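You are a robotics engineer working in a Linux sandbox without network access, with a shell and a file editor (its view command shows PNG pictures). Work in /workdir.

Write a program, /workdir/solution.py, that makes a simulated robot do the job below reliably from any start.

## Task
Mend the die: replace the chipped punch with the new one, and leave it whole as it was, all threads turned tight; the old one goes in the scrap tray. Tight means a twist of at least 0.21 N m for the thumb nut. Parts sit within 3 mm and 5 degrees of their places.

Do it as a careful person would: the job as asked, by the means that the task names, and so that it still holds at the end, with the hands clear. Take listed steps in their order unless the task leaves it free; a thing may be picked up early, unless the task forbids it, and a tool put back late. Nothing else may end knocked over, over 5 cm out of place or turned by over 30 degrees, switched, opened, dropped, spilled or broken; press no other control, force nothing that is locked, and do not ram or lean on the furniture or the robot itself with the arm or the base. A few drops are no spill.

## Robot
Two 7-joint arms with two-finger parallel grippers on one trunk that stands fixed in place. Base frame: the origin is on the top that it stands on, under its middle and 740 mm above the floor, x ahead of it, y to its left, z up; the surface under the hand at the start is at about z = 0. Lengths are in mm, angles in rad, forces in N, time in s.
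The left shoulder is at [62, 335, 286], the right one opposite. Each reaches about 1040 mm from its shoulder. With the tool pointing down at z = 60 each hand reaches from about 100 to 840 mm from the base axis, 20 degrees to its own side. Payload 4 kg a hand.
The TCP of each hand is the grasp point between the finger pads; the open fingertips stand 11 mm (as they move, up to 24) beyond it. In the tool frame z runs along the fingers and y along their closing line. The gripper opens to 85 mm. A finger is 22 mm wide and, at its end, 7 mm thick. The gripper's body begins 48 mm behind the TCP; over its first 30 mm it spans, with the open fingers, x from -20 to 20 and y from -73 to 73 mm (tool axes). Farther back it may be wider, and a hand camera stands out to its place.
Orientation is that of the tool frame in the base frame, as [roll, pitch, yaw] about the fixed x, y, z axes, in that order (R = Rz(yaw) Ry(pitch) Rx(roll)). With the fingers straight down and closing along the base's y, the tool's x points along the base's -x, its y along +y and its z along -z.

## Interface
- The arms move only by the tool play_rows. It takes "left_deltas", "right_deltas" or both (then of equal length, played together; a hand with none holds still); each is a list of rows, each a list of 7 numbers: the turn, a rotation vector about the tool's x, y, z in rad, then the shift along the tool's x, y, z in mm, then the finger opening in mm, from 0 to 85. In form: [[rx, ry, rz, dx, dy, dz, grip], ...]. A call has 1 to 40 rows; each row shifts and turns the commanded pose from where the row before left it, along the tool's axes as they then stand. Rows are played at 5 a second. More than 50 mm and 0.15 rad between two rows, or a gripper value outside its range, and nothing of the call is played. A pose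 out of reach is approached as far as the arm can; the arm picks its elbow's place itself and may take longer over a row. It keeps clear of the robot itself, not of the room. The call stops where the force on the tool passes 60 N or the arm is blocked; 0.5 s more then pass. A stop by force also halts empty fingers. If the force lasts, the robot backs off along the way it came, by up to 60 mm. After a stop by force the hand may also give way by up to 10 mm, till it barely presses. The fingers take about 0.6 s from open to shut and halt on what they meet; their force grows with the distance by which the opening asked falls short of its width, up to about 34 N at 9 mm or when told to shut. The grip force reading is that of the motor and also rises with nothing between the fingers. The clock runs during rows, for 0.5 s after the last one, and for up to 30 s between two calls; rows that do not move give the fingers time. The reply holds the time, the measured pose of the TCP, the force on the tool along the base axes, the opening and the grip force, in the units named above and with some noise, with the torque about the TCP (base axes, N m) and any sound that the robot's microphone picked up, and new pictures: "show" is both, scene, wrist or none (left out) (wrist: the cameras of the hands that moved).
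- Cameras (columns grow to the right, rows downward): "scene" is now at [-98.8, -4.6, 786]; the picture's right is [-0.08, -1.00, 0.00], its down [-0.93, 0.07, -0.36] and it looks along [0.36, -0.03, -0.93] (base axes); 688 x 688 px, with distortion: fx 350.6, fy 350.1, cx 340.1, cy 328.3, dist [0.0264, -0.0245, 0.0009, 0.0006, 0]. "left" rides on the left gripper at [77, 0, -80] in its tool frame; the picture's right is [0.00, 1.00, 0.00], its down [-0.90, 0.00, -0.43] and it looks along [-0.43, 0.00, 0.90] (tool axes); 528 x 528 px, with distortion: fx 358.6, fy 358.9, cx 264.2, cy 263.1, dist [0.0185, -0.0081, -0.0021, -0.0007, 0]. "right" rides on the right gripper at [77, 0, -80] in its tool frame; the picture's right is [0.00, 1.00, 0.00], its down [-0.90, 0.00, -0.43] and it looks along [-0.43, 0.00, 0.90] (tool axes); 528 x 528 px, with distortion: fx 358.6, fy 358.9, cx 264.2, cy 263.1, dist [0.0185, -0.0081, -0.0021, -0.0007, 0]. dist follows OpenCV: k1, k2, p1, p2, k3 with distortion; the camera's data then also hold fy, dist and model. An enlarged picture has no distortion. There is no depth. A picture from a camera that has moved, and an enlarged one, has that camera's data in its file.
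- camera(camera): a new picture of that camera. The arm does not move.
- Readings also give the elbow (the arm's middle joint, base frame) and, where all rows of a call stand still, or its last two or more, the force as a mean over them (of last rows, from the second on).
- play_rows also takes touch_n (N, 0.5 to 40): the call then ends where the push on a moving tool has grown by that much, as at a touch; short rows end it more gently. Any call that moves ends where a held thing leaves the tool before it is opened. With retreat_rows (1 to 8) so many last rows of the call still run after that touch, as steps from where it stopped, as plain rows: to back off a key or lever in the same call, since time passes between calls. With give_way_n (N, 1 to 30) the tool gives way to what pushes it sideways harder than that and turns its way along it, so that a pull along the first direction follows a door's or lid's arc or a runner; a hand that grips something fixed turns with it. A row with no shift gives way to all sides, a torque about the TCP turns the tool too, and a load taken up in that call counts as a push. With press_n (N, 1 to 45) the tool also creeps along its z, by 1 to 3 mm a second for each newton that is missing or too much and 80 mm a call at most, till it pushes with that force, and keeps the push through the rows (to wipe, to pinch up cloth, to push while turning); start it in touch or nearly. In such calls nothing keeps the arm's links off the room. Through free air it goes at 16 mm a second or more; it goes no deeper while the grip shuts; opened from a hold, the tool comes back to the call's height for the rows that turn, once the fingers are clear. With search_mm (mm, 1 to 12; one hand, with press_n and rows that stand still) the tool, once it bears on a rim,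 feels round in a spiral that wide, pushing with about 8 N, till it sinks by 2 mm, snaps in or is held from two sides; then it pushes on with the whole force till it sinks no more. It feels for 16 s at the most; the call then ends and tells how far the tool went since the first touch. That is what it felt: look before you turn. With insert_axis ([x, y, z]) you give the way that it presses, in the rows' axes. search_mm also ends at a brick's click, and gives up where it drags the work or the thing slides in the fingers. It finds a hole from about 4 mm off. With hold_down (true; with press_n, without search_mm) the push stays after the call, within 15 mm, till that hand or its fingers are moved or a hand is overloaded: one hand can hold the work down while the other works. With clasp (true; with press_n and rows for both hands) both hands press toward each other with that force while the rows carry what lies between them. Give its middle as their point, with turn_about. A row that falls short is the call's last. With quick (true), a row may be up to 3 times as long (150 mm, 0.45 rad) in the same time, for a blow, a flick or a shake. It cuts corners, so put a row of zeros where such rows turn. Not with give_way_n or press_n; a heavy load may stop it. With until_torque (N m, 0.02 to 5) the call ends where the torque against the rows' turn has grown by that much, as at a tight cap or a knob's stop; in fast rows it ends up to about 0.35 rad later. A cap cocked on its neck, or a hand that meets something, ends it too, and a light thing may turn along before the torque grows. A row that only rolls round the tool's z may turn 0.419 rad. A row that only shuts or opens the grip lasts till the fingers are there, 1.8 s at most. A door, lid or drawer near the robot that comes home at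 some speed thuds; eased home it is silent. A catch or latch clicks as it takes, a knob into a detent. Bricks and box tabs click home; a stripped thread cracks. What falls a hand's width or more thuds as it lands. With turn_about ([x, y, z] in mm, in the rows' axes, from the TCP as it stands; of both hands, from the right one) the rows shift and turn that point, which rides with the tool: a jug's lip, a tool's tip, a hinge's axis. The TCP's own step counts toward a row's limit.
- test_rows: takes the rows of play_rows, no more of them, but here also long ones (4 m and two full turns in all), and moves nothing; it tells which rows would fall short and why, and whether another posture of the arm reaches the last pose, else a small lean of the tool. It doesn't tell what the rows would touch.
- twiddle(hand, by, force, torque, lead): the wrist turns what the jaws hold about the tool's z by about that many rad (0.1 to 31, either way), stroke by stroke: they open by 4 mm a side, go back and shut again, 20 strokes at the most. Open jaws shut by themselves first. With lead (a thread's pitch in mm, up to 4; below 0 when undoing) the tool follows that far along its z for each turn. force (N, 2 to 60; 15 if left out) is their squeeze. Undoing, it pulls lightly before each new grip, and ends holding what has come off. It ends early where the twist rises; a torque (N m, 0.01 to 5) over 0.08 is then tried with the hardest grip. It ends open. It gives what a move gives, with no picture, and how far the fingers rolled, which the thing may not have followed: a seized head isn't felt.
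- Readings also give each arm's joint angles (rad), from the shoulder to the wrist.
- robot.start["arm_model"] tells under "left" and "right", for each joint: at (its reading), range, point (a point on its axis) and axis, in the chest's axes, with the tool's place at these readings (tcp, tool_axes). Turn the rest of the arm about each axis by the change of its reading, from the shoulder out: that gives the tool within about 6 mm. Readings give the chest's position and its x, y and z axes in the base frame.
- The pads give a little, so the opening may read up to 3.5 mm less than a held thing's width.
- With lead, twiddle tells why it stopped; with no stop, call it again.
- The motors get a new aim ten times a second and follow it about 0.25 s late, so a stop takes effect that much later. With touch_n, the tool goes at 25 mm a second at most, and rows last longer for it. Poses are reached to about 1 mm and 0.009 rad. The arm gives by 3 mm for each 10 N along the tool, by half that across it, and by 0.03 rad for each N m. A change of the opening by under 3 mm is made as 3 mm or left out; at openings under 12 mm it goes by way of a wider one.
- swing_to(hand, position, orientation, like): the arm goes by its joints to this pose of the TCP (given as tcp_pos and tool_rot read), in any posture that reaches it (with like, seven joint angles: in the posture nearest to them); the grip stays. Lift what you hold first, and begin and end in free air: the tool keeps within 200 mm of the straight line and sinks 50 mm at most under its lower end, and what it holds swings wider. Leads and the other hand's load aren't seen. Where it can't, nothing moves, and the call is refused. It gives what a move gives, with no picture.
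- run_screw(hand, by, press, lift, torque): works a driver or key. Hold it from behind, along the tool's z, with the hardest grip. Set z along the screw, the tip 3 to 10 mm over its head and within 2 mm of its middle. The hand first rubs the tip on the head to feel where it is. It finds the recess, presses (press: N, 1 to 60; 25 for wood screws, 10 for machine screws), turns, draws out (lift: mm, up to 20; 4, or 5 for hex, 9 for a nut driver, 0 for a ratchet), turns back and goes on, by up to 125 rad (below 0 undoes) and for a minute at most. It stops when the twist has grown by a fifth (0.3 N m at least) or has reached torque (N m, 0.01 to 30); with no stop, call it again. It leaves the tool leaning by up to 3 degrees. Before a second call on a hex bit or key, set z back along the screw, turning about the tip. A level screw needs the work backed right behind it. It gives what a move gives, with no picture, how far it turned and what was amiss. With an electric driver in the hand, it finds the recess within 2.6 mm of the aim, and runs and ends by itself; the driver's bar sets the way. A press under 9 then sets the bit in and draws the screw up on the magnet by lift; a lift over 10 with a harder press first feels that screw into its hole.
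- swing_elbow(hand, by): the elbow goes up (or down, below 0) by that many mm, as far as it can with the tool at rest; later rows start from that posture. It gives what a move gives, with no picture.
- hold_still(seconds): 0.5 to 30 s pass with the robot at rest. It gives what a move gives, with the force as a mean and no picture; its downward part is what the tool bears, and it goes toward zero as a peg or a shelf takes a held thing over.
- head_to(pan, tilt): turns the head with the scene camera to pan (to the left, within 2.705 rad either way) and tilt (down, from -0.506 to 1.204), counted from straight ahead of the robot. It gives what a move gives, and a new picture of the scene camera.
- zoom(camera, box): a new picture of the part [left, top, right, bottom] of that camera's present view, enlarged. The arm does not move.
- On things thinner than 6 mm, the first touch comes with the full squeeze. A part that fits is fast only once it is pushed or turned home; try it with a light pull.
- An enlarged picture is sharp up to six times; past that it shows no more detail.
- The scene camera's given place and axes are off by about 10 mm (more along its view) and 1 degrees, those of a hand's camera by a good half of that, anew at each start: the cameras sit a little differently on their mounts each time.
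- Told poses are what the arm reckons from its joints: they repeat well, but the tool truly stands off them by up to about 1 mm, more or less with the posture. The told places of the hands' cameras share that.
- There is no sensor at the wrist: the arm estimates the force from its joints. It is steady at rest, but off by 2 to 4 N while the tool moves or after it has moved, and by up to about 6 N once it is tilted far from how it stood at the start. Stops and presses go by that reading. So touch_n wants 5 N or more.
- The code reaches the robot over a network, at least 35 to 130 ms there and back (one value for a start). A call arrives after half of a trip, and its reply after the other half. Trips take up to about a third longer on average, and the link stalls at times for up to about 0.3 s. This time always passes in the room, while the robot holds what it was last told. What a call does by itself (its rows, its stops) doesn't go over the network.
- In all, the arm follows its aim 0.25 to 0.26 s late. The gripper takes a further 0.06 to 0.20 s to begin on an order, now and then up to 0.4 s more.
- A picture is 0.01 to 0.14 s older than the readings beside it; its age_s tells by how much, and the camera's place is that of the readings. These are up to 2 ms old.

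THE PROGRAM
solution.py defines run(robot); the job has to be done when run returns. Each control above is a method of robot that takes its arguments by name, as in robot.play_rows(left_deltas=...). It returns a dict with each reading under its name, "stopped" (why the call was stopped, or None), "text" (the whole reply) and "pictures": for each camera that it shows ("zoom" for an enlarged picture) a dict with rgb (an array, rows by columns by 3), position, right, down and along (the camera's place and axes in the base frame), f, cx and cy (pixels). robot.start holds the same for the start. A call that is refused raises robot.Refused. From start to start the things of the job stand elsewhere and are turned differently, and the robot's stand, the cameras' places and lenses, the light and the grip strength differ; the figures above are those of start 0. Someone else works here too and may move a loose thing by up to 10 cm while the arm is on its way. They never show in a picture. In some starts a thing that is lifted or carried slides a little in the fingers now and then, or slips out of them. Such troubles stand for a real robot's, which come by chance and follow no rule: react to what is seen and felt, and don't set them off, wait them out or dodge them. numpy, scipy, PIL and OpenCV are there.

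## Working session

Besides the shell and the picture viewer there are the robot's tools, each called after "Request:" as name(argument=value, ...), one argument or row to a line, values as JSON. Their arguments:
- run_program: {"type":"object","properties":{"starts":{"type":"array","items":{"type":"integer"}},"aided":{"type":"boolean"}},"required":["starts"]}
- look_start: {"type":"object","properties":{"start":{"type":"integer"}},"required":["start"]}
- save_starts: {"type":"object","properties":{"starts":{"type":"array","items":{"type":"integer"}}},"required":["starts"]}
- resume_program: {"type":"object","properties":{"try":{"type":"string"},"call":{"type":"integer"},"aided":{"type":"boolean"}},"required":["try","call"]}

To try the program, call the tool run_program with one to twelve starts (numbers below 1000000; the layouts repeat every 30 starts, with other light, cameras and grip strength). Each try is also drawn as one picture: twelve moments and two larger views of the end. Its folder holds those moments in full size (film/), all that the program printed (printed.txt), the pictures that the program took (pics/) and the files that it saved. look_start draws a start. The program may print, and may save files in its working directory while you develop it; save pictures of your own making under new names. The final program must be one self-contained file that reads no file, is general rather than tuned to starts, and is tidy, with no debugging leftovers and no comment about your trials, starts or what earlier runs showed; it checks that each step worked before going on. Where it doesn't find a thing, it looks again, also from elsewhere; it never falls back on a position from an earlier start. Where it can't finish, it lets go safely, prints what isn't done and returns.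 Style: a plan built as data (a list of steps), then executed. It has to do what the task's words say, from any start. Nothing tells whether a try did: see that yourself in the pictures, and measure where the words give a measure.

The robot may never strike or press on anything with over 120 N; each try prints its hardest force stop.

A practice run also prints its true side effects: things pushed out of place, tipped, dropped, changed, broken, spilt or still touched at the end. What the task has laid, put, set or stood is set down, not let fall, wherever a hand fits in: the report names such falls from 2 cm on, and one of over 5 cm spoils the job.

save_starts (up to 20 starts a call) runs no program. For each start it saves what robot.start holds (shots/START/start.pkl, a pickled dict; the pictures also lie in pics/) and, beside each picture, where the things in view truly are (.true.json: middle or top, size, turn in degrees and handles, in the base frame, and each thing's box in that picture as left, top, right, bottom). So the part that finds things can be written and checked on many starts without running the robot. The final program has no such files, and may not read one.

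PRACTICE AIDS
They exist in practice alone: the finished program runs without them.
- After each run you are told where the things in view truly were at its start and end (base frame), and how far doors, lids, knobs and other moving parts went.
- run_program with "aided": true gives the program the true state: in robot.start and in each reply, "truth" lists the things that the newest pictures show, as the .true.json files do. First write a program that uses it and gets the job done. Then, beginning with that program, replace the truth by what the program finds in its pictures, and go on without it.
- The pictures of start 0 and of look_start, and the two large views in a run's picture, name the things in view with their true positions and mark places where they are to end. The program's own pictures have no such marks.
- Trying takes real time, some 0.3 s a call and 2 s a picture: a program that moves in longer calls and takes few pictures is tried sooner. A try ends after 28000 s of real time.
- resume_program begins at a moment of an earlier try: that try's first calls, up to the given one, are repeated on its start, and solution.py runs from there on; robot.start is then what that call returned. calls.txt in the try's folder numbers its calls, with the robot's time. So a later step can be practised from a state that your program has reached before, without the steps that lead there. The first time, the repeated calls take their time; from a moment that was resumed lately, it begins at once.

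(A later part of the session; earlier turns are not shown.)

```bash
cd /workdir; ls; wc -l src/*; ls dev runs | head -80
```

```text
__pycache__
data
dev
m.png
m2.png
m3.png
old
pics
rect0.png
rect15.png
runs
shots
solution.py
src
start0
  321 src/a_base.py
  270 src/b_vision.py
  154 src/c_bench.py
  345 src/d_arm.py
  215 src/e_shop.py
  364 src/f_job.py
 1669 total
dev:
build.sh
c30.pkl
harvest.py
kin.py
layouts.pkl
mock.py
mont.py
rec_tail.py
rect.py
replay.py
t5.py
t6.py
vlib.py
xlib.py

runs:
002_start1
004_start0
005_start0
006_start0
007_start13
007_start21
007_start25
008_start0
008_start30
009_start30
010_start30
011_start0
012_start0
012_start1
012_start4
```

```bash
cd /workdir; cat src/a_base.py src/b_vision.py
```

```text
"""Mend a die: swap its chipped punch for the new one and put it together again.

The things of the job are modelled as stacks of simple solids.  The same models are matched to
the pictures, tell what hides what, and are the obstacles round which the arms' paths are planned.
Lengths are in mm, angles in rad, and poses are 4 x 4 matrices in the base frame.
"""
import itertools
from collections import Counter
from dataclasses import dataclass

import cv2
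import numpy as np
from numpy.linalg import inv, norm
from scipy.spatial.transform import Rotation


class Mishap(Exception):
    """Something did not go as planned; the step may be tried again."""


class NoWay(Mishap):
    """An arm cannot get where it should."""


# --------------------------------------------------------------------------------------- poses

EAST, NORTH, UP = np.eye(3)
DOWNWARD = np.column_stack([NORTH, EAST, -UP])      # a tool that points down, at heading 0
HEADINGS = np.arange(24) * np.pi / 12


def turn(vector):
    """The rotation matrices of rotation vectors."""
    vector = np.array(vector, float)
    return Rotation.from_rotvec(vector.reshape(-1, 3)).as_matrix().reshape(vector.shape + (3,))


def turn_of(axes):
    """The rotation vectors of rotation matrices."""
    return Rotation.from_matrix(np.array(axes).reshape(-1, 3, 3)).as_rotvec().reshape(axes.shape[:-1])


def pose(position=(0, 0, 0), axes=np.eye(3)):
    position = np.asarray(position, float)
    result = np.zeros(np.broadcast_shapes(position.shape[:-1], axes.shape[:-2]) + (4, 4))
    result[..., :3, :3], result[..., :3, 3], result[..., 3, 3] = axes, position, 1
    return result


def spun(angle, axis=UP):
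    return pose(axes=turn(np.multiply.outer(angle, axis)))


def pointing(headings, lean=0.):
    """The axes of a tool that points down but for a lean about its closing line."""
    return turn(np.multiply.outer(headings, UP)) @ DOWNWARD @ turn(np.multiply.outer(lean, NORTH))


def raised(frame, height):
    return pose(np.multiply.outer(height, UP)) @ frame


def placed(frame, points):
    """Points given in a frame, as seen from outside it."""
    return points @ np.swapaxes(frame[..., :3, :3], -1, -2) + frame[..., None, :3, 3]


def nudge(frame, change):
    """The motion that shifts and turns by the six numbers of change, in the axes of frame."""
    return frame @ pose(change[..., :3], turn(change[..., 3:])) @ inv(frame)


def unit(vectors):
    return vectors / np.maximum(norm(vectors, axis=-1, keepdims=True), 1e-9)


def bearing(vectors):
    return np.arctan2(vectors[..., 1], vectors[..., 0])


def heading(frame):
    """The bearing of a frame's y axis: a tool's closing line, or the way across a plate."""
    return bearing(frame[..., :3, 1])


def wrapped(angle, period=2 * np.pi):
    return (angle + period / 2) % period - period / 2


def grid(*axes):
    return np.stack(np.meshgrid(*axes, indexing='ij'), -1).reshape(-1, len(axes))


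def ranked(options, costs):
    """The options whose cost is finite, the cheapest first."""
    return options[np.argsort(costs, kind='stable')[:np.isfinite(costs).sum()]]


# -------------------------------------------------------------------------------------- things

@dataclass(frozen=True)
class Solid:
    """An upright box, or a cylinder where it has no width, in the frame of its thing."""
    length: float
    width: float
    bottom: float
    top: float
    colour: str = ''        # of its top face; a solid without one is not looked for
    x: float = 0
    y: float = 0
    bevel: float = 0        # by this much the top face is smaller all round
    holes: tuple = ()       # (x, diameter) of each hole in the top face
    flanks: bool = False    # the outline of a cylinder's side is looked for as well

    @property
    def thick(self):
        """Whether it is more than an outline."""
        return self.top - self.bottom > 1

    def distance(self, points):
        x, y = np.abs(points[..., 0] - self.x), np.abs(points[..., 1] - self.y)
        z = np.maximum(self.bottom - points[..., 2], points[..., 2] - self.top)
        if self.width:
            beyond = np.stack([x - self.length / 2, y - self.width / 2, z])
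        else:
            beyond = np.stack([np.hypot(x, y) - self.length / 2, z])
        return norm(np.maximum(beyond, 0), axis=0) + np.minimum(beyond.max(0), 0)

    def crosses(self, points, eye):
        """Whether the solid stands between each point and the eye."""
        start = points - [self.x, self.y, (self.top + self.bottom) / 2]
        way = eye - points + 1e-9
        half = np.array([self.length, self.width or self.length, self.top - self.bottom]) / 2
        ends = np.stack([(-half - start) / way, (half - start) / way])
        enter, leave = np.maximum(ends.min(0).max(-1), 0), np.minimum(ends.max(0).min(-1), 1)
        if self.width:
            return enter < leave
        nearest = -(start * way)[:, :2].sum(-1) / (way * way)[:, :2].sum(-1)
        passing = start + np.clip(nearest, enter, leave)[:, None] * way
        return (enter < leave) & (norm(passing[:, :2], axis=-1) < half[0])

    def patch(self, up):
        """Points on the side that is turned up, well within its edges."""
        if self.width:
            points = grid(np.linspace(-.44, .44, 9) * self.length, np.linspace(-.37, .37, 4) * self.width, [0])
        elif up[2] > .7:
            points = .3 * self.length * circle(0)[::3]
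        else:
            return self.length / 2 * unit(up * (1, 1, 0)) + np.linspace(self.bottom + 3, self.top - 3, 7)[:, None] * UP
        for x, diameter in self.holes:
            points = points[norm(points - x * EAST, axis=-1) > diameter / 2 + 4]
        return points + (self.x, self.y, self.top)

    def contours(self, eye):
        """Its edges, each as points, their tangents, a point on the inner side and a colour."""
        centre = np.array([self.x, self.y, self.top])
        a, b = self.length / 2 - self.bevel, self.width / 2 - self.bevel
        if self.width:
            for along, across, reach, offset in ((EAST, NORTH, a, b), (NORTH, EAST, b, a)) if eye[2] > self.top else ():
                steps = np.linspace(5 - reach, reach - 5, int(np.clip(reach / 2.5, 4, 32)))[:, None]
                for side in (-offset, offset):
                    yield centre + steps * along + side * across, along, centre, self.colour
        else:
            radial = circle(a)
            yield centre + a * radial, np.cross(UP, radial), centre - UP, self.colour
        for x, diameter in self.holes:
            radial, middle = circle(diameter / 2), centre + x * EAST
            yield middle + diameter / 2 * radial, np.cross(UP, radial), middle + diameter * radial, self.colour
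        if self.flanks:
            axis = centre - np.arange(2, self.top - self.bottom - 1, 1.5)[:, None] * UP
            side = unit(np.cross(UP, eye - centre)) * self.length / 2
            for sign in (-1, 1):
                yield axis + sign * side, UP, axis, 'other'
            radial, foot = circle(self.length / 2), centre + (self.bottom - self.top) * UP
            yield foot + self.length / 2 * radial, np.cross(UP, radial), foot + 3 * UP, 'other'


def circle(radius):
    angles = np.linspace(0, 2 * np.pi, int(np.clip(4 * radius, 20, 48)), endpoint=False)
    return np.column_stack([np.cos(angles), np.sin(angles), 0 * angles])


def rod(diameter, bottom, top, colour='', **details):
    return Solid(diameter, 0, bottom, top, colour, **details)


POST_X, PITCH, THREAD = 52, 1.25, 7.5       # the posts' places; their thread's pitch and length
NUT_HOME = 98                               # the height of a nut's foot when it is screwed down
POST_HOLES = ((-POST_X, 14.5), (POST_X, 14.5))
DIE = (Solid(160, 96, 0, 20, 'dark', bevel=.4), Solid(126, 40, 20, 60),
       Solid(136, 44, 60, 70, 'steel', holes=((0, 11.2),)),
       *(rod(14, 70, 84, 'steel', x=x, bevel=.9) for x in (-22, 22)),
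       *(rod(13, 70, 93, x=x) for x in (-POST_X, POST_X)),
       *(rod(8, 93, 115, 'steel', x=x, bevel=.9) for x in (-POST_X, POST_X)))
BACKING_PLATE = (Solid(136, 44, 0, 18, 'blue', holes=POST_HOLES),)
SHANK_PLATE = (Solid(136, 44, 0, 10, 'dark', holes=POST_HOLES), rod(18, 10, 36.7, 'steel', bevel=.4))
NUT = (rod(30, 0, 15, 'gold', bevel=.8, holes=((0, 8.7),)),)
NEW_PUNCH = (rod(14, 30, 44, 'gold', bevel=.9, flanks=True), rod(9, 6, 30, flanks=True), rod(5, 0, 6, flanks=True))
OLD_PUNCH = (rod(14, 30, 44, 'red', flanks=True), rod(9, 6, 30, flanks=True), rod(5, 0, 6))
TRAY_FLOOR = 4
TRAY = (Solid(130, 100, 25.9, 26, 'red'), Solid(130, 100, 0, TRAY_FLOOR),
        *(Solid(130, 5, 0, 26, y=y) for y in (-47.5, 47.5)), *(Solid(5, 100, 0, 26, x=x) for x in (-62.5, 62.5)))
RACK = (Solid(70, 34, 0, 44, 'white', holes=((-18.5, 10), (18.5, 10))), Solid(104, 16, 0, 3))
LEAFLET = (Solid(420, 297, -4, 0, 'other'), Solid(420, 230, -50, 0, y=-33))
MAST = (rod(94, 0, 46), rod(50, 46, 88), Solid(177, 46, 86, 118, x=-6.5), rod(72, 86, 118, x=-68))
POLE, POLE_FOOT = (rod(38, 0, 720),), pose((5, 0, 102), turn(-.248 * NORTH))
COLUMN = (rod(96, 0, 230), rod(136, 230, 345))

UPRIGHT = np.eye(4)
LEAFLET_STANDING = pose((0, 0, 132.5), turn(1.1 * EAST))
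PUNCH_LYING = pose((0, 0, 2.5), turn(1.44 * NORTH))
NUT_ON_RIM = pose((0, 0, 14.7), turn(np.pi / 2 * NORTH))


class Thing:
    """Solids with a pose.  A thing may ride on a carrier: the die, the tray or an arm."""

    def __init__(self, name, solids, where=None, postures=(UPRIGHT,), doubt=0):
        self.name, self.solids, self.body = name, solids, solids[0]
        self.postures = postures        # the ways in which it can rest on a level top
        self.doubt = doubt              # how far it may be from where it is thought to be
        self.carrier, self.found = None, where is not None
        self.local = where if self.found else postures[0]
        self.extent = max(norm([abs(s.x) + s.length / 2, abs(s.y) + (s.width or s.length) / 2,
                                max(s.top, -s.bottom)]) for s in solids)

    @property
    def known(self):
        return self.found and (self.carrier is None or self.carrier.known)

    @property
    def pose(self):
        return self.local if self.carrier is None else self.carrier.pose @ self.local

    @pose.setter
    def pose(self, where):
        self.local = where if self.carrier is None else inv(self.carrier.pose) @ where

    @property
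    def centre(self):
        """The middle of its first solid, by which it is gripped."""
        return placed(self.pose, np.array([[0, 0, (self.body.top + self.body.bottom) / 2]]))[0]

    @property
    def upright(self):
        return self.pose[2, 2] > .7

    @property
    def breadth(self):
        return self.body.width or self.body.length

    @property
    def round(self):
        """Whether it is the same however it is turned about the vertical."""
        return self.upright and not self.body.width

    def hand_over(self, carrier):
        where, self.carrier = self.pose, carrier
        self.pose = where

    def lose(self):
        self.hand_over(None)
        self.found = False

    def distance(self, points, within=100):
        local = placed(inv(self.pose), points)
        near = (local ** 2).sum(-1) < (self.extent + within) ** 2
        result, local = np.full(near.shape, float(within)), local[near]
        result[near] = np.min([solid.distance(local) for solid in self.solids if solid.thick], axis=0)
        return result

    def hides(self, points, eye):
        back = inv(self.pose)
        points, eye = placed(back, points), placed(back, eye[None])[0]
        return np.any([solid.crosses(points, eye) for solid in self.solids if solid.thick], axis=0)


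class Part(Thing):
    """A thing that the hands move.

    Its seat is where it comes to rest when it is put on the die, in the die's frame, and its entry
    is how far above that it is still clear of the die.
    """

    def __init__(self, name, solids, seat, entry, postures=(UPRIGHT,)):
        super().__init__(name, solids, postures=postures)
        self.seat, self.entry = pose(seat), entry
        self.opening = self.breadth + 13

    def grasps(self, lean, headings=HEADINGS):
        """The poses of a tool that grips it with this lean, with the fingertips just above its foot."""
        if self.body.width:
            headings = heading(self.pose) + np.array([0, np.pi])
        elif not self.upright:
            headings = bearing(self.pose[:3, 2]) + np.array([-np.pi / 2, np.pi / 2])
        height = self.body.top - self.body.bottom if self.upright else 14
        depth, sine = height / 2 - (2.1 if self.body.width else 1.6), np.sin(lean)
        depth = min(depth, (depth - (11 - 10 * abs(sine)) * abs(sine)) / np.cos(lean))
        return pose(self.centre, pointing(headings, lean)) @ pose((10 * sine, 0, depth - fingertip(self.breadth)))

    def grasp_like(self, tool, lean=0.):
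        """Its grasp with this lean whose heading is nearest to that of the tool."""
        grasps = self.grasps(lean, heading(tool)[None])
        return grasps[np.argmin(np.abs(wrapped(heading(grasps) - heading(tool))))]

    def turnings(self, where):
        """The poses that are as good as this one."""
        return where @ spun(HEADINGS[::2]) if where[2, 2] > .7 and not self.body.width else where[None]

    def balls(self):
        """Balls in its own frame that roughly fill it."""
        if self.body.width:
            return np.array([(x, y, 9, 11) for x in np.linspace(-60, 60, 7) for y in (-13, 13)])
        if self.body.flanks:
            return np.array([(0, 0, z, 6) for z in (6, 17, 28, 38)])
        return np.column_stack([8 * circle(0)[::4] + 7.5 * UP, np.full(5, 7.5)])


def fingertip(gap):
    """How far the fingertips stand beyond the TCP at this opening."""
    return np.interp(gap, [0, 14, 30, 44, 60, 85], [24.3, 24.4, 23.8, 22.2, 19.3, 11])


# -------------------------------------------------------------------------------------- vision

ROOM = (-400, 800), (-800, 800)         # the ranges of x and y in which things are looked for
COLOURS = ('mat', 'other', 'gold', 'red', 'blue', 'dark', 'steel', 'white')


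def colour_bits(rgb):
    """For each pixel, one bit for each of COLOURS that it may pass for."""
    hue, sat, val = cv2.split(cv2.cvtColor(rgb / 255, cv2.COLOR_RGB2HSV))
    green = (hue > 125) & (hue < 185) & (sat > .35) & (val > .08)
    bluish = (hue > 185) & (hue < 290)
    tests = dict(mat=green, other=~green,
                 gold=(hue > 25) & (hue < 65) & (sat > np.minimum(.34, 1.2 - val)) & (val > .15),
                 red=((hue > 335) | (hue < 18)) & (sat > .45) & (val > .12),
                 blue=(hue > 190) & (hue < 235) & (sat > .68) & (val > .12),
                 dark=(sat < .35) & (val < .62) | bluish & (sat > .2) | (val < .08),
                 steel=sat < .35, white=(sat < .34) & (val > .45))
    return sum(tests[name].astype(np.uint8) << bit for bit, name in enumerate(COLOURS))


def camera_pose(picture):
    axes = np.column_stack([picture['right'], picture['down'], picture['along']])
    return pose(picture['position'], turn(turn_of(axes)))


class Camera:
    """One of the robot's cameras, with what is known of the error in its told place."""

    def __init__(self, name, picture, doubt, arm=None):
        self.name, self.doubt, self.arm = name, doubt, arm
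        self.focus, self.middle = picture['f'], np.array([picture['cx'], picture['cy']])
        self.size = len(picture['rgb'])
        self.mount = inv(arm.pose) @ camera_pose(picture) if arm else camera_pose(picture)
        self.correction, self.calibrated = np.eye(4), False

    @property
    def pose(self):
        return (self.arm.pose @ self.mount if self.arm else self.mount) @ self.correction

    def box(self, point, radius):
        """The part of the picture that shows a ball round this point."""
        x, y, depth = placed(inv(self.pose), point[None])[0]
        half = np.clip(radius * self.focus / max(depth, 1), self.size / 12, self.size / 2)
        middle = np.clip(self.middle + self.focus * np.array([x, y]) / max(depth, 1), half, self.size - half)
        corner = (middle - half).astype(int)
        return [*corner.tolist(), *(corner + int(2 * half)).tolist()]

    def adopt(self, view, doubt):
        """Take over the error that was found in the place of this view."""
        self.correction, self.doubt, self.calibrated = inv(view.told) @ view.pose, doubt, True
        view.doubt = doubt


class View:
    """An undistorted picture, the place of its camera, and which of its pixels the robot leaves clear."""

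    def __init__(self, picture, camera, balls):
        self.told, self.doubt = camera_pose(picture), camera.doubt
        self.pose = self.told @ camera.correction
        self.focus, self.middle = picture['f'], np.array([picture['cx'], picture['cy']])
        self.rgb = cv2.GaussianBlur(picture['rgb'].astype(np.float32), (0, 0), .8)
        self.bits = colour_bits(self.rgb)
        self.clear = self.clear_of(balls)

    def clear_of(self, balls):
        height, width = self.bits.shape
        pixels = grid(np.arange(1.5, height, 4), np.arange(1.5, width, 4))[:, ::-1]
        rays = unit(np.column_stack([(pixels - self.middle) / self.focus, np.ones(len(pixels))]))
        centres = placed(inv(self.pose), balls[:, :3])
        tangents = (centres ** 2).sum(-1) - balls[:, 3] ** 2
        ahead = (tangents > 400) & (centres[:, 2] > 0)
        missed = (rays @ centres[ahead].T < np.sqrt(tangents[ahead])).all(-1)
        clear = cv2.resize(missed.reshape(len(np.arange(1.5, height, 4)), -1).astype(np.uint8), (width, height)) > 0
        clear[:2] = clear[-2:] = clear[:, :2] = clear[:, -2:] = False
        return clear

    @property
    def eye(self):
        return self.pose[:3, 3]

    def project(self, points):
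        local = placed(inv(self.pose), points)
        return local[..., :2] * (self.focus / np.maximum(local[..., 2:], 1)) + self.middle

    def pixel_size(self, point):
        return max((point - self.eye) @ self.pose[:3, 2], 20) / self.focus

    def lookup(self, points):
        """The pixels that show these points, as an index, and whether those are in clear view."""
        pixels = np.clip(self.project(points) + .5, 0, np.array(self.bits.shape[::-1]) - 1).astype(int)
        index = pixels[..., 1], pixels[..., 0]
        return index, self.clear[index]

    def shows(self, points, colour):
        index, clear = self.lookup(points)
        return clear & (self.bits[index] >> COLOURS.index(colour) & 1 > 0)

    def sees(self, points, things=()):
        """Whether each point is in the picture with neither the robot nor a thing before it."""
        seen = self.lookup(points)[1]
        for thing in things:
            if seen.any():
                seen[seen] = ~thing.hides(points[seen], self.eye)
        return seen


@dataclass
class Marks:
    """Points on the edges of things, with normals that point outward, square to the line of sight."""
    points: np.ndarray
    normals: np.ndarray
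    colours: np.ndarray

    @classmethod
    def of(cls, things, eye):
        found = [(np.zeros((0, 3)), np.zeros((0, 3)), np.zeros(0, int))]
        for thing in things:
            local_eye = placed(inv(thing.pose), eye[None])[0]
            for solid in thing.solids:
                for points, tangents, inner, colour in solid.contours(local_eye) if solid.colour or solid.flanks else ():
                    normals = unit(np.cross(tangents, points - local_eye))
                    normals *= np.sign((normals * (points - inner)).sum(-1, keepdims=True))
                    if colour:
                        found.append((placed(thing.pose, points), normals @ thing.pose[:3, :3].T,
                                      np.full(len(points), COLOURS.index(colour))))
        return cls(*map(np.concatenate, zip(*found)))

    def __getitem__(self, chosen):
        return Marks(self.points[chosen], self.normals[chosen], self.colours[chosen])

    def __len__(self):
        return len(self.points)

    def seen_in(self, view, things):
        return self[view.sees(self.points + .5 * self.normals + 1.5 * unit(view.eye - self.points), things)]

    def contrast(self, view, motions, reach):
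        """For each motion of the marks, how well they lie on edges with their colour inside."""
        scores = []
        for some in np.array_split(motions, 1 + len(motions) * len(self) // 100000):
            inner, seen = view.lookup(placed(some, self.points - reach * self.normals))
            outer, seen_too = view.lookup(placed(some, self.points + reach * self.normals))
            colour = (view.bits[inner] >> self.colours & 1) * (1 - (view.bits[outer] >> self.colours & 1))
            step = np.minimum(np.abs(view.rgb[inner] - view.rgb[outer]).sum(-1) / 60, 1)
            scores.append(((colour + step) * (seen & seen_too)).mean(-1))
        return np.concatenate(scores)

    def offsets(self, view, reach):
        """How far along its normal the picture has an edge near each mark, and how clear that is."""
        pixel = view.pixel_size(self.points.mean(0))
        reach, spacing = max(reach, 2 * pixel), max(reach / 16, pixel / 2)
        steps = np.arange(-round(reach / spacing) - 2, round(reach / spacing) + 3) * spacing
        pixels = view.project(self.points[:, None] + steps[:, None] * self.normals[:, None])
        profile = cv2.remap(view.rgb, pixels.astype(np.float32), None, cv2.INTER_LINEAR, None, cv2.BORDER_REPLICATE)
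        slope, steps = norm(profile[:, 2:] - profile[:, :-2], axis=-1) * pixel / spacing, steps[1:-1]
        before, middle, after = slope[:, :-2], slope[:, 1:-1], slope[:, 2:]
        merit = np.sqrt(middle) * (middle >= before) * (middle > after) * np.exp(-(steps[1:-1] / reach) ** 2)
        best = np.arange(len(self)), merit.argmax(-1)
        shift = (after - before)[best] / np.maximum(2 * (2 * middle - before - after)[best], 1e-6)
        clearness = np.clip((middle[best] - 3) / 12, 0, 1) * (merit[best] > 0)
        return steps[1:-1][best[1]] + np.clip(shift, -.5, .5) * spacing, clearness


def leverage(marks, frame):
    """How far each mark moves along its normal for each of the six ways in which frame may move."""
    normals = marks.normals @ frame[:3, :3]
    return np.hstack([normals, np.cross(placed(inv(frame), marks.points), normals)])


def search(view, things, others, frame, spans):
    """Move things[0], with the rest riding on it, to its best match within spans in the axes of frame."""
    marks = Marks.of(things, view.eye).seen_in(view, things + others)
    if len(marks) < 12:
        return
    marks = marks[::1 + len(marks) // 160]
    arm = norm(marks.points - frame[:3, 3], axis=-1).mean()
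    step = max(1.2, view.pixel_size(frame[:3, 3]), max(spans[:3]) / 9)
    counts = np.ceil(np.multiply(spans, [1, 1, 1, arm, arm, arm]) / step).astype(int)
    changes = grid(*(np.linspace(-span, span, 2 * count + 1) for span, count in zip(spans, counts)))
    motions = nudge(frame, changes)
    remoteness = norm(changes / np.maximum(spans, 1e-9), axis=-1)
    things[0].pose = motions[np.argmax(marks.contrast(view, motions, step) - .03 * remoteness)] @ things[0].pose


def settle(views, things, others, frame, leeway, camera_leeway=np.zeros(6), reaches=(3, 2, 1.2, .8, .8)):
    """Fit the pose of things[0], and with camera_leeway that of the views, to the edges in the views."""
    leeway = np.maximum(np.r_[leeway, camera_leeway], 1e-6)
    total = np.zeros(12)
    for reach in reaches:
        rows, misses, weights, scales = [], [], [], []
        for view in views:
            marks = Marks.of(things, view.eye).seen_in(view, things + others)
            if len(marks):
                miss, clearness = marks.offsets(view, reach)
                rows.append(np.hstack([leverage(marks, frame), -leverage(marks, view.pose)]))
                misses.append(miss)
                weights.append(clearness)
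                scales.append(np.full(len(marks), max(reach / 3, view.pixel_size(frame[:3, 3]) / 2)))
        if not rows:
            break
        rows, misses, weights, scales = map(np.concatenate, (rows, misses, weights, scales))
        change = np.zeros(12)
        for _ in range(6):
            trust = weights / (scales ** 2 + (misses - rows @ change) ** 2) / 8
            change = np.linalg.solve((rows.T * trust) @ rows + np.diag(leeway ** -2.),
                                     (rows.T * trust) @ misses - total / leeway ** 2)
        total += change
        motion, step = nudge(frame, change[:6]), nudge(np.eye(4), change[6:])
        things[0].pose, frame = motion @ things[0].pose, motion @ frame
        for view in views:
            view.pose = view.pose @ step


def colouring(view, things, others, colour=None):
    """The share of the things' upper faces in view that shows their own colour, or this one."""
    shown = [[]]
    for thing, solid in ((thing, solid) for thing in things for solid in thing.solids if solid.colour):
        points = placed(thing.pose, solid.patch(thing.pose[2, :3]))
        seen = view.sees(points + unit(view.eye - points), things + others)
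        shown.append(view.shows(points[seen], colour or solid.colour))
    return np.concatenate(shown).sum() / max(sum(map(len, shown)), 3)


def agreement(view, things, others, slack=None):
    """How well edges and colours in the view bear out the things where they are thought to be, from 0 to 1."""
    marks = Marks.of(things, view.eye).seen_in(view, things + others)
    if len(marks) < 16:
        return 0
    slack = max(slack or .6 + things[0].extent / 120, view.doubt / 8, view.pixel_size(marks.points.mean(0)))
    miss, clearness = marks.offsets(view, 1.5 * slack)
    return np.mean((np.abs(miss) < slack) & (clearness > .2)) * colouring(view, things, others)


def exposure(view, thing, others):
    """The share of a thing's main outline that the view has a free sight of."""
    outline = Marks.of([Thing(thing.name, thing.solids[:1], thing.pose)], view.eye)
    outline = outline[outline.colours == COLOURS.index(thing.body.colour)]
    return len(outline.seen_in(view, [thing] + others)) / max(len(outline), 1)


def sightings(view, things, others, posture, top, count=6):
    """The likeliest poses of things[0] in this posture, anywhere on the bench's top."""
    thing, above = things[0], 2000 * UP
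    thing.pose = posture
    marks = Marks.of(things, above)
    marks = marks[~np.any([each.hides(marks.points + .5 * marks.normals + 1.5 * UP, above) for each in things], 0)]
    marks = marks[::1 + len(marks) // 100]
    middle = thing.centre + thing.upright * (thing.body.top - thing.body.bottom) / 2 * UP
    step = np.clip(thing.breadth / 12, 2, 14)
    cells = grid(*(np.arange(low, high, step) for low, high in ROOM), middle[2:])
    cells = cells[~view.shows(cells, 'mat')]
    if thing.breadth < 40:
        cells = cells[view.sees(cells, others)]
    ring = cells[:, None] + .33 * thing.breadth * circle(0)[::2]
    cells = cells[view.shows(ring, thing.body.colour).mean(-1) > .35]
    reach = norm(marks.points[:, :2] - middle[:2], axis=-1).max()
    period = 1e-9 if thing.round else np.pi if thing.upright else 2 * np.pi
    motions = (pose(cells)[:, None] @ spun(np.arange(0, period, 1.5 * step / reach)) @ pose(-middle)).reshape(-1, 4, 4)
    foot = marks.points[marks.points[:, 2] < marks.points[:, 2].min() + 15]
    motions = motions[(top.distance(placed(motions, foot[::1 + len(foot) // 6])) < -15).mean(-1) > .6]
    if not len(motions):
        return []
    motions = motions[np.argsort(-marks[::5].contrast(view, motions, step))[:4000]]
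    scores, places, found = marks.contrast(view, motions, step), placed(motions, middle[None])[:, 0], []
    while len(found) < count and scores.max() > .25:
        found.append(motions[scores.argmax()] @ posture)
        scores[norm(places - places[scores.argmax()], axis=-1) < min(thing.breadth / 2, 60)] = 0
    return found
```

```bash
cd /workdir; cat src/c_bench.py; cat src/e_shop.py
```

```text
# --------------------------------------------------------------------------------------- bench

CELL = 5
FLOOR_PLAN = grid(*(np.arange(low, high, CELL) for low, high in ROOM), [0.]).reshape(
    (ROOM[0][1] - ROOM[0][0]) // CELL, -1, 3)
MATCH = .45         # the least agreement at which a thing counts as seen


class Bench:
    """What is known of the bench and of the things on it."""

    def __init__(self, columns):
        self.die, self.tray, self.rack = Thing('die', DIE), Thing('scrap tray', TRAY), Thing('rack', RACK)
        self.leaflet = Thing('leaflet', LEAFLET, postures=(LEAFLET_STANDING,))
        self.nuts = [Part(name, NUT, (x, 0, NUT_HOME + THREAD), 14, (UPRIGHT, NUT_ON_RIM))
                     for name, x in (('first nut', -POST_X), ('second nut', POST_X))]
        self.plates = [Part('shank plate', SHANK_PLATE, (0, 0, 88), 33),
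                       Part('backing plate', BACKING_PLATE, (0, 0, 70), 51)]
        self.old_punch, self.new_punch = (Part(name, solids, (0, 0, 40), 36, (UPRIGHT, PUNCH_LYING))
                                          for name, solids in (('chipped punch', OLD_PUNCH), ('new punch', NEW_PUNCH)))
        for part in self.nuts + self.plates + [self.old_punch]:
            part.carrier, part.local, part.found = self.die, raised(part.seat, -THREAD * (part in self.nuts)), True
        self.things = [self.die, self.leaflet, self.tray, self.rack,
                       *self.nuts, *self.plates, self.old_punch, self.new_punch]
        self.fixtures = [Thing('mast', MAST, np.eye(4), doubt=3), Thing('pole', POLE, POLE_FOOT, doubt=5),
                         *(Thing('column', COLUMN, pose(foot), doubt=3) for foot in columns)]
        self.top, self.walls = None, []
        self.free = np.zeros(FLOOR_PLAN.shape[:2], bool)

    def __getitem__(self, name):
        return next(thing for thing in self.things if thing.name == name)

    def besides(self, *things):
        """Every known thing but these."""
        return [thing for thing in self.things + self.fixtures if thing.known and thing not in things]

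    def group(self, thing):
        """A thing and the parts by which it is also recognised."""
        return [thing] + [part for part in self.nuts + self.plates if part.carrier is thing]

    def trace(self, view):
        """Find the outline of the mat on which the robot stands, and any wall along its long sides."""
        colours, green = view.rgb[view.lookup(FLOOR_PLAN)[0]] + 1, view.shows(FLOOR_PLAN, 'mat')
        near = green & (np.abs(norm(FLOOR_PLAN, axis=-1) - 100) < 25) & (FLOOR_PLAN[..., 0] > 0)
        if not near.any():
            raise Mishap('the mat is not to be seen')
        usual = np.median(colours[near], axis=0)
        alike = green & (norm(unit(colours) - unit(usual), axis=-1) < .16) & (colours[..., 1] > .5 * usual[1])
        _, labels = cv2.connectedComponents(cv2.morphologyEx(alike.astype(np.uint8), cv2.MORPH_OPEN, np.ones((3, 3))))
        mat = np.isin(labels, labels[near]) & (labels > 0)
        middle, sides, angle = cv2.minAreaRect(FLOOR_PLAN[mat][:, :2].astype(np.float32))
        frame = pose((*middle, 0)) @ spun(np.radians(angle + 90 * (sides[0] < sides[1])))
        self.top, self.walls = Thing('mat', (Solid(max(sides), min(sides), -400, 400),), frame), []
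        for angle in (-np.pi / 2, np.pi / 2):
            edge = frame @ spun(angle) @ pose((min(sides) / 2 + 25, 0, 0))
            points = placed(edge, grid([0], np.linspace(-.5, .5, 30) * max(sides), [20, 60, 120, 180, 240]))
            points = points[view.sees(points, self.fixtures)]
            faced = (edge[:3, 3] - view.eye) @ edge[:3, 0] > 60
            if faced and view.shows(points, 'steel').sum() > max(10, .8 * len(points)):
                self.walls.append(Thing('wall', (Solid(600, 3000, -500, 2000, x=300),), edge, doubt=15))
        self.free[:] = False

    def note_free(self, view):
        """Enter in the floor plan where the view shows bare mat and where it shows something else."""
        cells = FLOOR_PLAN.reshape(-1, 3)
        seen = view.sees(cells, self.besides()) & (self.top.distance(cells) < 0)
        self.free.flat[seen] = view.shows(cells[seen], 'mat')

    def match(self, thing, view, span):
        """Fit a thing to the view near where it is thought to be, and tell how well it agrees."""
        group = self.group(thing)
        twist = 0 if thing.round else min(.3, span / thing.extent)
        search(view, group, self.besides(*group), pose(thing.centre), [span, span, 0, 0, 0, twist])
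        settle([view], [thing], self.besides(thing) + group[1:], pose(thing.centre), [3, 3, 0, 0, 0, twist])
        return agreement(view, group, self.besides(*group))

    def confirm(self, thing, view):
        """Whether the view shows the thing about where it is thought to be; if so, update its pose."""
        before = thing.local
        if self.match(thing, view, 6 + max(view.doubt, thing.doubt)) < MATCH:
            thing.local = before
            return False
        thing.doubt = view.doubt
        return True

    def solitude(self, thing, view):
        """The share of bare mat in what the view shows of the bench close round a thing."""
        cells = FLOOR_PLAN[np.abs(thing.distance(FLOOR_PLAN) - 18) < 8]
        cells = cells[view.sees(cells, self.besides(thing) + [thing])]
        return view.shows(cells, 'mat').mean() if len(cells) > 10 else 1

    def candidates(self, thing, view):
        """The poses in which the view may show the thing, each as (score, pose)."""
        before, found = thing.pose, []
        group = self.group(thing)
        others = self.besides(*group)
        guesses = [guess for posture in thing.postures for guess in sightings(view, group, others, posture, self.top)]
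        if isinstance(thing, Part) and self.die.known:
            guesses.append(self.die.pose @ thing.seat)
        for guess in guesses:
            thing.pose = guess
            score = self.match(thing, view, 6 + thing.breadth / 20)
            score *= min(1, .4 + exposure(view, thing, others)) * min(1, .3 + self.solitude(thing, view))
            flipped = thing.upright and abs(wrapped(heading(thing.pose) - heading(before))) > np.pi / 2
            if score > MATCH:
                found.append((score, thing.pose @ spun(np.pi * flipped)))
        thing.pose = before
        return found

    def enter(self, thing, where, doubt):
        """Note that the thing has been seen there, and what it rests on."""
        thing.carrier, thing.local, thing.doubt, thing.found = None, where, doubt, True
        if isinstance(thing, Part):
            if self.die.known and thing.upright and norm((self.die.pose @ thing.seat - where)[:3, 3]) < 4:
                thing.hand_over(self.die)
            elif self.tray.known and (np.abs(placed(inv(self.tray.pose), thing.centre[None])[0, :2]) < (60, 45)).all():
                thing.hand_over(self.tray)

    def spot(self, thing, view):
        """Whether the view shows the thing anywhere; if so, update its pose."""
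        found = self.candidates(thing, view)
        if found:
            self.enter(thing, max(found, key=lambda each: each[0])[1], view.doubt)
        return bool(found)

    def refresh(self, view):
        """Update whatever stands on the bench by itself and lies well within the view."""
        for thing in self.things:
            if thing.known and thing.carrier is None and thing is not self.leaflet:
                if exposure(view, thing, self.besides(*self.group(thing))) > .6 and not self.confirm(thing, view):
                    self.spot(thing, view)
        self.note_free(view)

    def room(self, part, poses):
        """For each pose, the width of the bare strip of mat that would be left round the part."""
        spans = CELL * cv2.distanceTransform(cv2.medianBlur(self.free.astype(np.uint8), 3), cv2.DIST_L2, 5)
        ends = np.linspace(-1, 1, 5) * (part.body.length / 2 - 14) if part.body.width else np.zeros(1)
        points = placed(poses, np.outer(ends, EAST) + 10 * UP)
        cells = np.clip(np.rint((points - FLOOR_PLAN[0, 0])[..., :2] / CELL).astype(int), 0, np.array(spans.shape) - 1)
        others = [thing.distance(points) - thing.doubt for thing in self.besides(part)
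                  if isinstance(thing.carrier, (Thing, type(None)))]
        return np.min([spans[cells[..., 0], cells[..., 1]], *others], axis=0).min(-1) - part.breadth / 2

    def spots(self, part, spacing=4):
        """Upright poses on bare mat where the part may be set down, the handiest first."""
        cells = FLOOR_PLAN[::spacing, ::spacing][self.free[::spacing, ::spacing]]
        poses = (pose(cells)[:, None] @ spun(HEADINGS[::2] + heading(self.top.pose))).reshape(-1, 4, 4)
        room, places = self.room(part, poses), poses[:, :3, 3]
        cost = norm(places - self.die.centre, axis=-1) + 8 * np.maximum(30 - room, 0)
        if self.new_punch.carrier is None and part is not self.new_punch:
            cost += 4 * np.maximum(90 + part.body.length / 2 - norm(places - self.new_punch.centre, axis=-1), 0)
        return ranked(poses, np.where(room > 12, cost, np.inf))[:3600]


# ------------------------------------------------------------------------------------- looking

SAFE = 145          # at this height a fingertip or a part's foot clears all but the leaflet


class Shop:
    """The robot at its bench: how it gets about, looks, and finds things."""

    def __init__(self, robot):
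        self.link = Link(robot)
        self.arms = [Arm(self.link, name) for name in ('right', 'left')]    # the one at work comes first
        self.head = None
        self.bench = Bench([arm.chain.points[0] * (1, 1, 0) for arm in self.arms])

    # Getting about

    def obstacles(self, *ignored):
        return self.bench.besides(*ignored, *(arm.load for arm in self.arms)) + self.bench.walls

    def around(self, arm, *ignored):
        """The obstacles and the other arm."""
        return self.obstacles(*ignored) + next(other for other in self.arms if other is not arm).shape()

    def travel(self, arm, goals, descent=0):
        return arm.travel(goals, self.around(arm), descent)

    def rest(self, arm):
        """Take the arm up, and as far out to its own side as there is room."""
        if not arm.resting:
            outward, radii = grid(np.radians(np.arange(-70, 91, 10)), [260, 330]).T
            bearings = outward * np.sign(arm.chain.shoulder[1])
            places = arm.chain.shoulder + radii[:, None] * (turn(np.outer(bearings, UP)) @ EAST) + 90 * UP
            goals = pose(places, pointing(bearings - np.pi / 2))
            self.travel(arm, ranked(goals, arm.rate(goals, arm.carried(), self.around(arm)) - 30 * outward))
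            arm.resting = True

    def rest_both(self):
        for arm in self.arms:
            self.rest(arm)

    def engage(self, arm):
        """Make this arm the one at work."""
        self.arms.sort(key=lambda each: each is not arm)
        self.rest(self.arms[1])
        if not arm.camera.calibrated:
            self.calibrate(arm)

    # Looking

    def view(self, camera, point=None, radius=None):
        """What the camera sees: everything, or a ball round a point."""
        box = [0, 0, camera.size, camera.size] if point is None else camera.box(point, radius)
        picture = self.link.call('zoom', camera=camera.name, box=box)['pictures']['zoom']
        return View(picture, camera, np.vstack([arm.balls() for arm in self.arms]))

    def lookouts(self, arm, point, offset=(-10, 0, 165), wanted=None, ignored=()):
        """Poses of the tool that have the point in sight and at this offset, with their costs."""
        headings, leans = grid(HEADINGS, np.radians([0, 20, -20, 40, -40])).T
        goals = pose(point, pointing(headings, leans)) @ pose(np.negative(offset))
        costs = arm.rate(goals, arm.carried(), self.obstacles()) + 80 * np.abs(leans)
        if wanted is not None:
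            costs += 60 * np.abs(wrapped(headings - wanted))
        eyes = (goals @ arm.camera.mount)[:, :3, 3]
        hidden = np.any([thing.hides(eyes, point) for thing in self.obstacles(*ignored)], axis=0)
        return goals, np.where(hidden, np.inf, costs)

    def look_at(self, point, ignored=()):
        """Bring the camera of one hand over the point, and tell which arm it is."""
        options = [(arm, *self.lookouts(arm, point, ignored=ignored)) for arm in self.arms]
        options.sort(key=lambda option: option[2].min() + 100 * (option[0] is not self.arms[0]))
        for arm, goals, costs in options:
            if np.isfinite(costs).any():
                self.engage(arm)
                try:
                    self.travel(arm, ranked(goals, costs))
                    return arm
                except NoWay:
                    continue
        raise NoWay('neither hand can look there')

    def calibrate(self, arm):
        """Find how the hand's camera truly sits, from four views of the die."""
        bench, die, views, places = self.bench, self.bench.die, [], []
        outward = bearing(die.centre - arm.chain.shoulder) - np.pi / 2
        arm.open(85)
        for swing, offset in ((-2.3, (-10, 40, 170)), (-.8, (-10, -50, 110)), (.8, (-10, 50, 170)), (2.3, (-10, -40, 110))):
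            self.travel(arm, ranked(*self.lookouts(arm, die.centre + 80 * UP, offset, outward + swing, bench.things)))
            views.append(self.view(arm.camera))
            if not bench.confirm(die, views[-1]) and not bench.spot(die, views[-1]):
                die.lose()
                raise Mishap('the die is not where it was')
            places.append(die.pose[:2, 3])
        rows = np.vstack([np.hstack([np.eye(2), -view.pose[:2, :3]]) for view in views])
        shifts = np.linalg.lstsq(rows, np.ravel(np.subtract(places, places[-1])), rcond=.1)[0]
        die.pose = pose((*shifts[:2], 0)) @ die.pose
        for view in views:
            view.pose, view.doubt = view.pose @ pose(shifts[2:]), 1
        group = bench.group(die)
        settle(views, group, bench.besides(*group), pose(die.centre), [5, 5, 0, 0, 0, .05],
               [5, 5, 5, .012, .012, .012], reaches=(4, 3, 3, 2, 2, 1.2, .8, .8))
        if min(agreement(view, group, bench.besides(*group)) for view in views) < .55:
            raise Mishap(f'the views from the {arm.name} hand do not agree')
        arm.camera.adopt(views[0], doubt=1)
        for view in views:
            bench.refresh(view)
        die.doubt = 1

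    def overlook(self, view):
        """Take from a view of the head's camera the bench and the large things on it."""
        bench = self.bench
        bench.trace(view)
        for thing in (bench.die, bench.leaflet, bench.tray, bench.rack):
            if not thing.known or thing.doubt >= view.doubt:
                bench.spot(thing, view)
        bench.note_free(view)

    def look_round(self):
        """Get a first idea of the bench, and take the arms out of the picture."""
        self.head = Camera('scene', self.link.call('head_to', pan=0, tilt=1.2)['pictures']['scene'], doubt=25)
        self.overlook(self.view(self.head))
        self.rest_both()
        self.overlook(self.view(self.head))

    def take_stock(self):
        """Measure the die from nearby, and set the head's picture of the bench right by it."""
        die = self.bench.die
        self.find(die)
        self.engage(min(self.arms, key=lambda arm: abs(norm((die.centre - arm.chain.shoulder)[:2]) - 440)))
        self.rest_both()
        view, measured = self.view(self.head), die.pose
        if self.bench.confirm(die, view):
            view.pose = pose((measured - die.pose)[:3, 3]) @ view.pose
            self.head.adopt(view, doubt=10)
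            die.pose, die.doubt = measured, 1
        self.overlook(view)

    def locate(self, arm, thing):
        """Measure a thing with the hand's camera.  One that has been moved calls for a new plan."""
        before, doubt = thing.pose, thing.doubt
        view = self.view(arm.camera, thing.centre, thing.extent + 12 + doubt)
        if not self.bench.confirm(thing, view):
            if not self.bench.spot(thing, self.view(arm.camera)):
                thing.lose()
                raise Mishap(f'the {thing.name} is not where it was')
        if norm((thing.pose - before)[:3, 3]) > 12 + doubt or norm((thing.pose - before)[:3, 2]) > .5:
            raise Mishap(f'the {thing.name} has moved')
        return view

    def measure(self, arm, part):
        """Measure a part, and the die if it is on that."""
        if part.carrier is not self.bench.die:
            self.locate(arm, part)
            return
        self.locate(arm, self.bench.die)
        view, others = self.view(arm.camera, part.centre, part.extent + 10), self.bench.besides(part)
        part.local = pose((*part.seat[:2, 3], part.local[2, 3]))
        if part in self.bench.nuts:
            search(view, [part], others, pose(part.centre), [0, 0, 9, 0, 0, 0])
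        play = .3 if part in self.bench.nuts else 1
        settle([view], [part], others, pose(part.centre), [play, play, .9 / play, 0, 0, .02])
        if agreement(view, [part], others) < MATCH:
            part.lose()
            raise Mishap(f'the {part.name} is not in its place on the die')

    def inspect(self, thing):
        """Go and measure a thing, and what stands near it."""
        arm = self.look_at(thing.centre + 15 * UP, self.bench.group(thing))
        self.locate(arm, thing)
        self.bench.refresh(self.view(arm.camera))

    def searches(self, thing):
        """Sets of views in which to look for a thing: from the head, then from the hands all over the bench."""
        top, last = self.bench.top, thing.centre if thing.doubt else self.bench.die.centre
        if isinstance(thing, Part) and thing.doubt:
            yield from self.sweep([last])
        self.rest_both()
        tiles = [self.view(self.head, point, 260) for point in tiling(top, 300)] if isinstance(thing, Part) else []
        yield tiles or [self.view(self.head)]
        points = tiling(top, 200)
        yield from self.sweep(ranked(points, norm(points - last, axis=-1)))

    def sweep(self, points):
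        for point in points:
            try:
                arm = self.look_at(point * (1, 1, 0) + 40 * UP, self.bench.things)
            except NoWay:
                continue
            view = self.view(arm.camera)
            self.bench.refresh(view)
            yield [view]

    def find(self, thing):
        """Make sure that it is known where the thing is."""
        if thing.known:
            return
        for views in self.searches(thing):
            found = [(*each, view.doubt) for view in views for each in self.bench.candidates(thing, view)]
            for _, where, doubt in sorted(found, key=lambda each: -each[0])[:3]:
                self.bench.enter(thing, where, doubt)
                try:
                    self.inspect(thing)
                except Mishap:
                    pass
                if thing.known:
                    return
        raise Mishap(f'the {thing.name} is nowhere to be seen')


def tiling(top, spacing):
    """Points that are spread evenly over the bench, about this far apart."""
    sides = top.body.length, top.body.width
    counts = [int(np.ceil(side / spacing)) for side in sides]
    return placed(top.pose, grid(*(side * ((np.arange(count) + .5) / count - .5) for side, count in zip(sides, counts)), [0]))
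```

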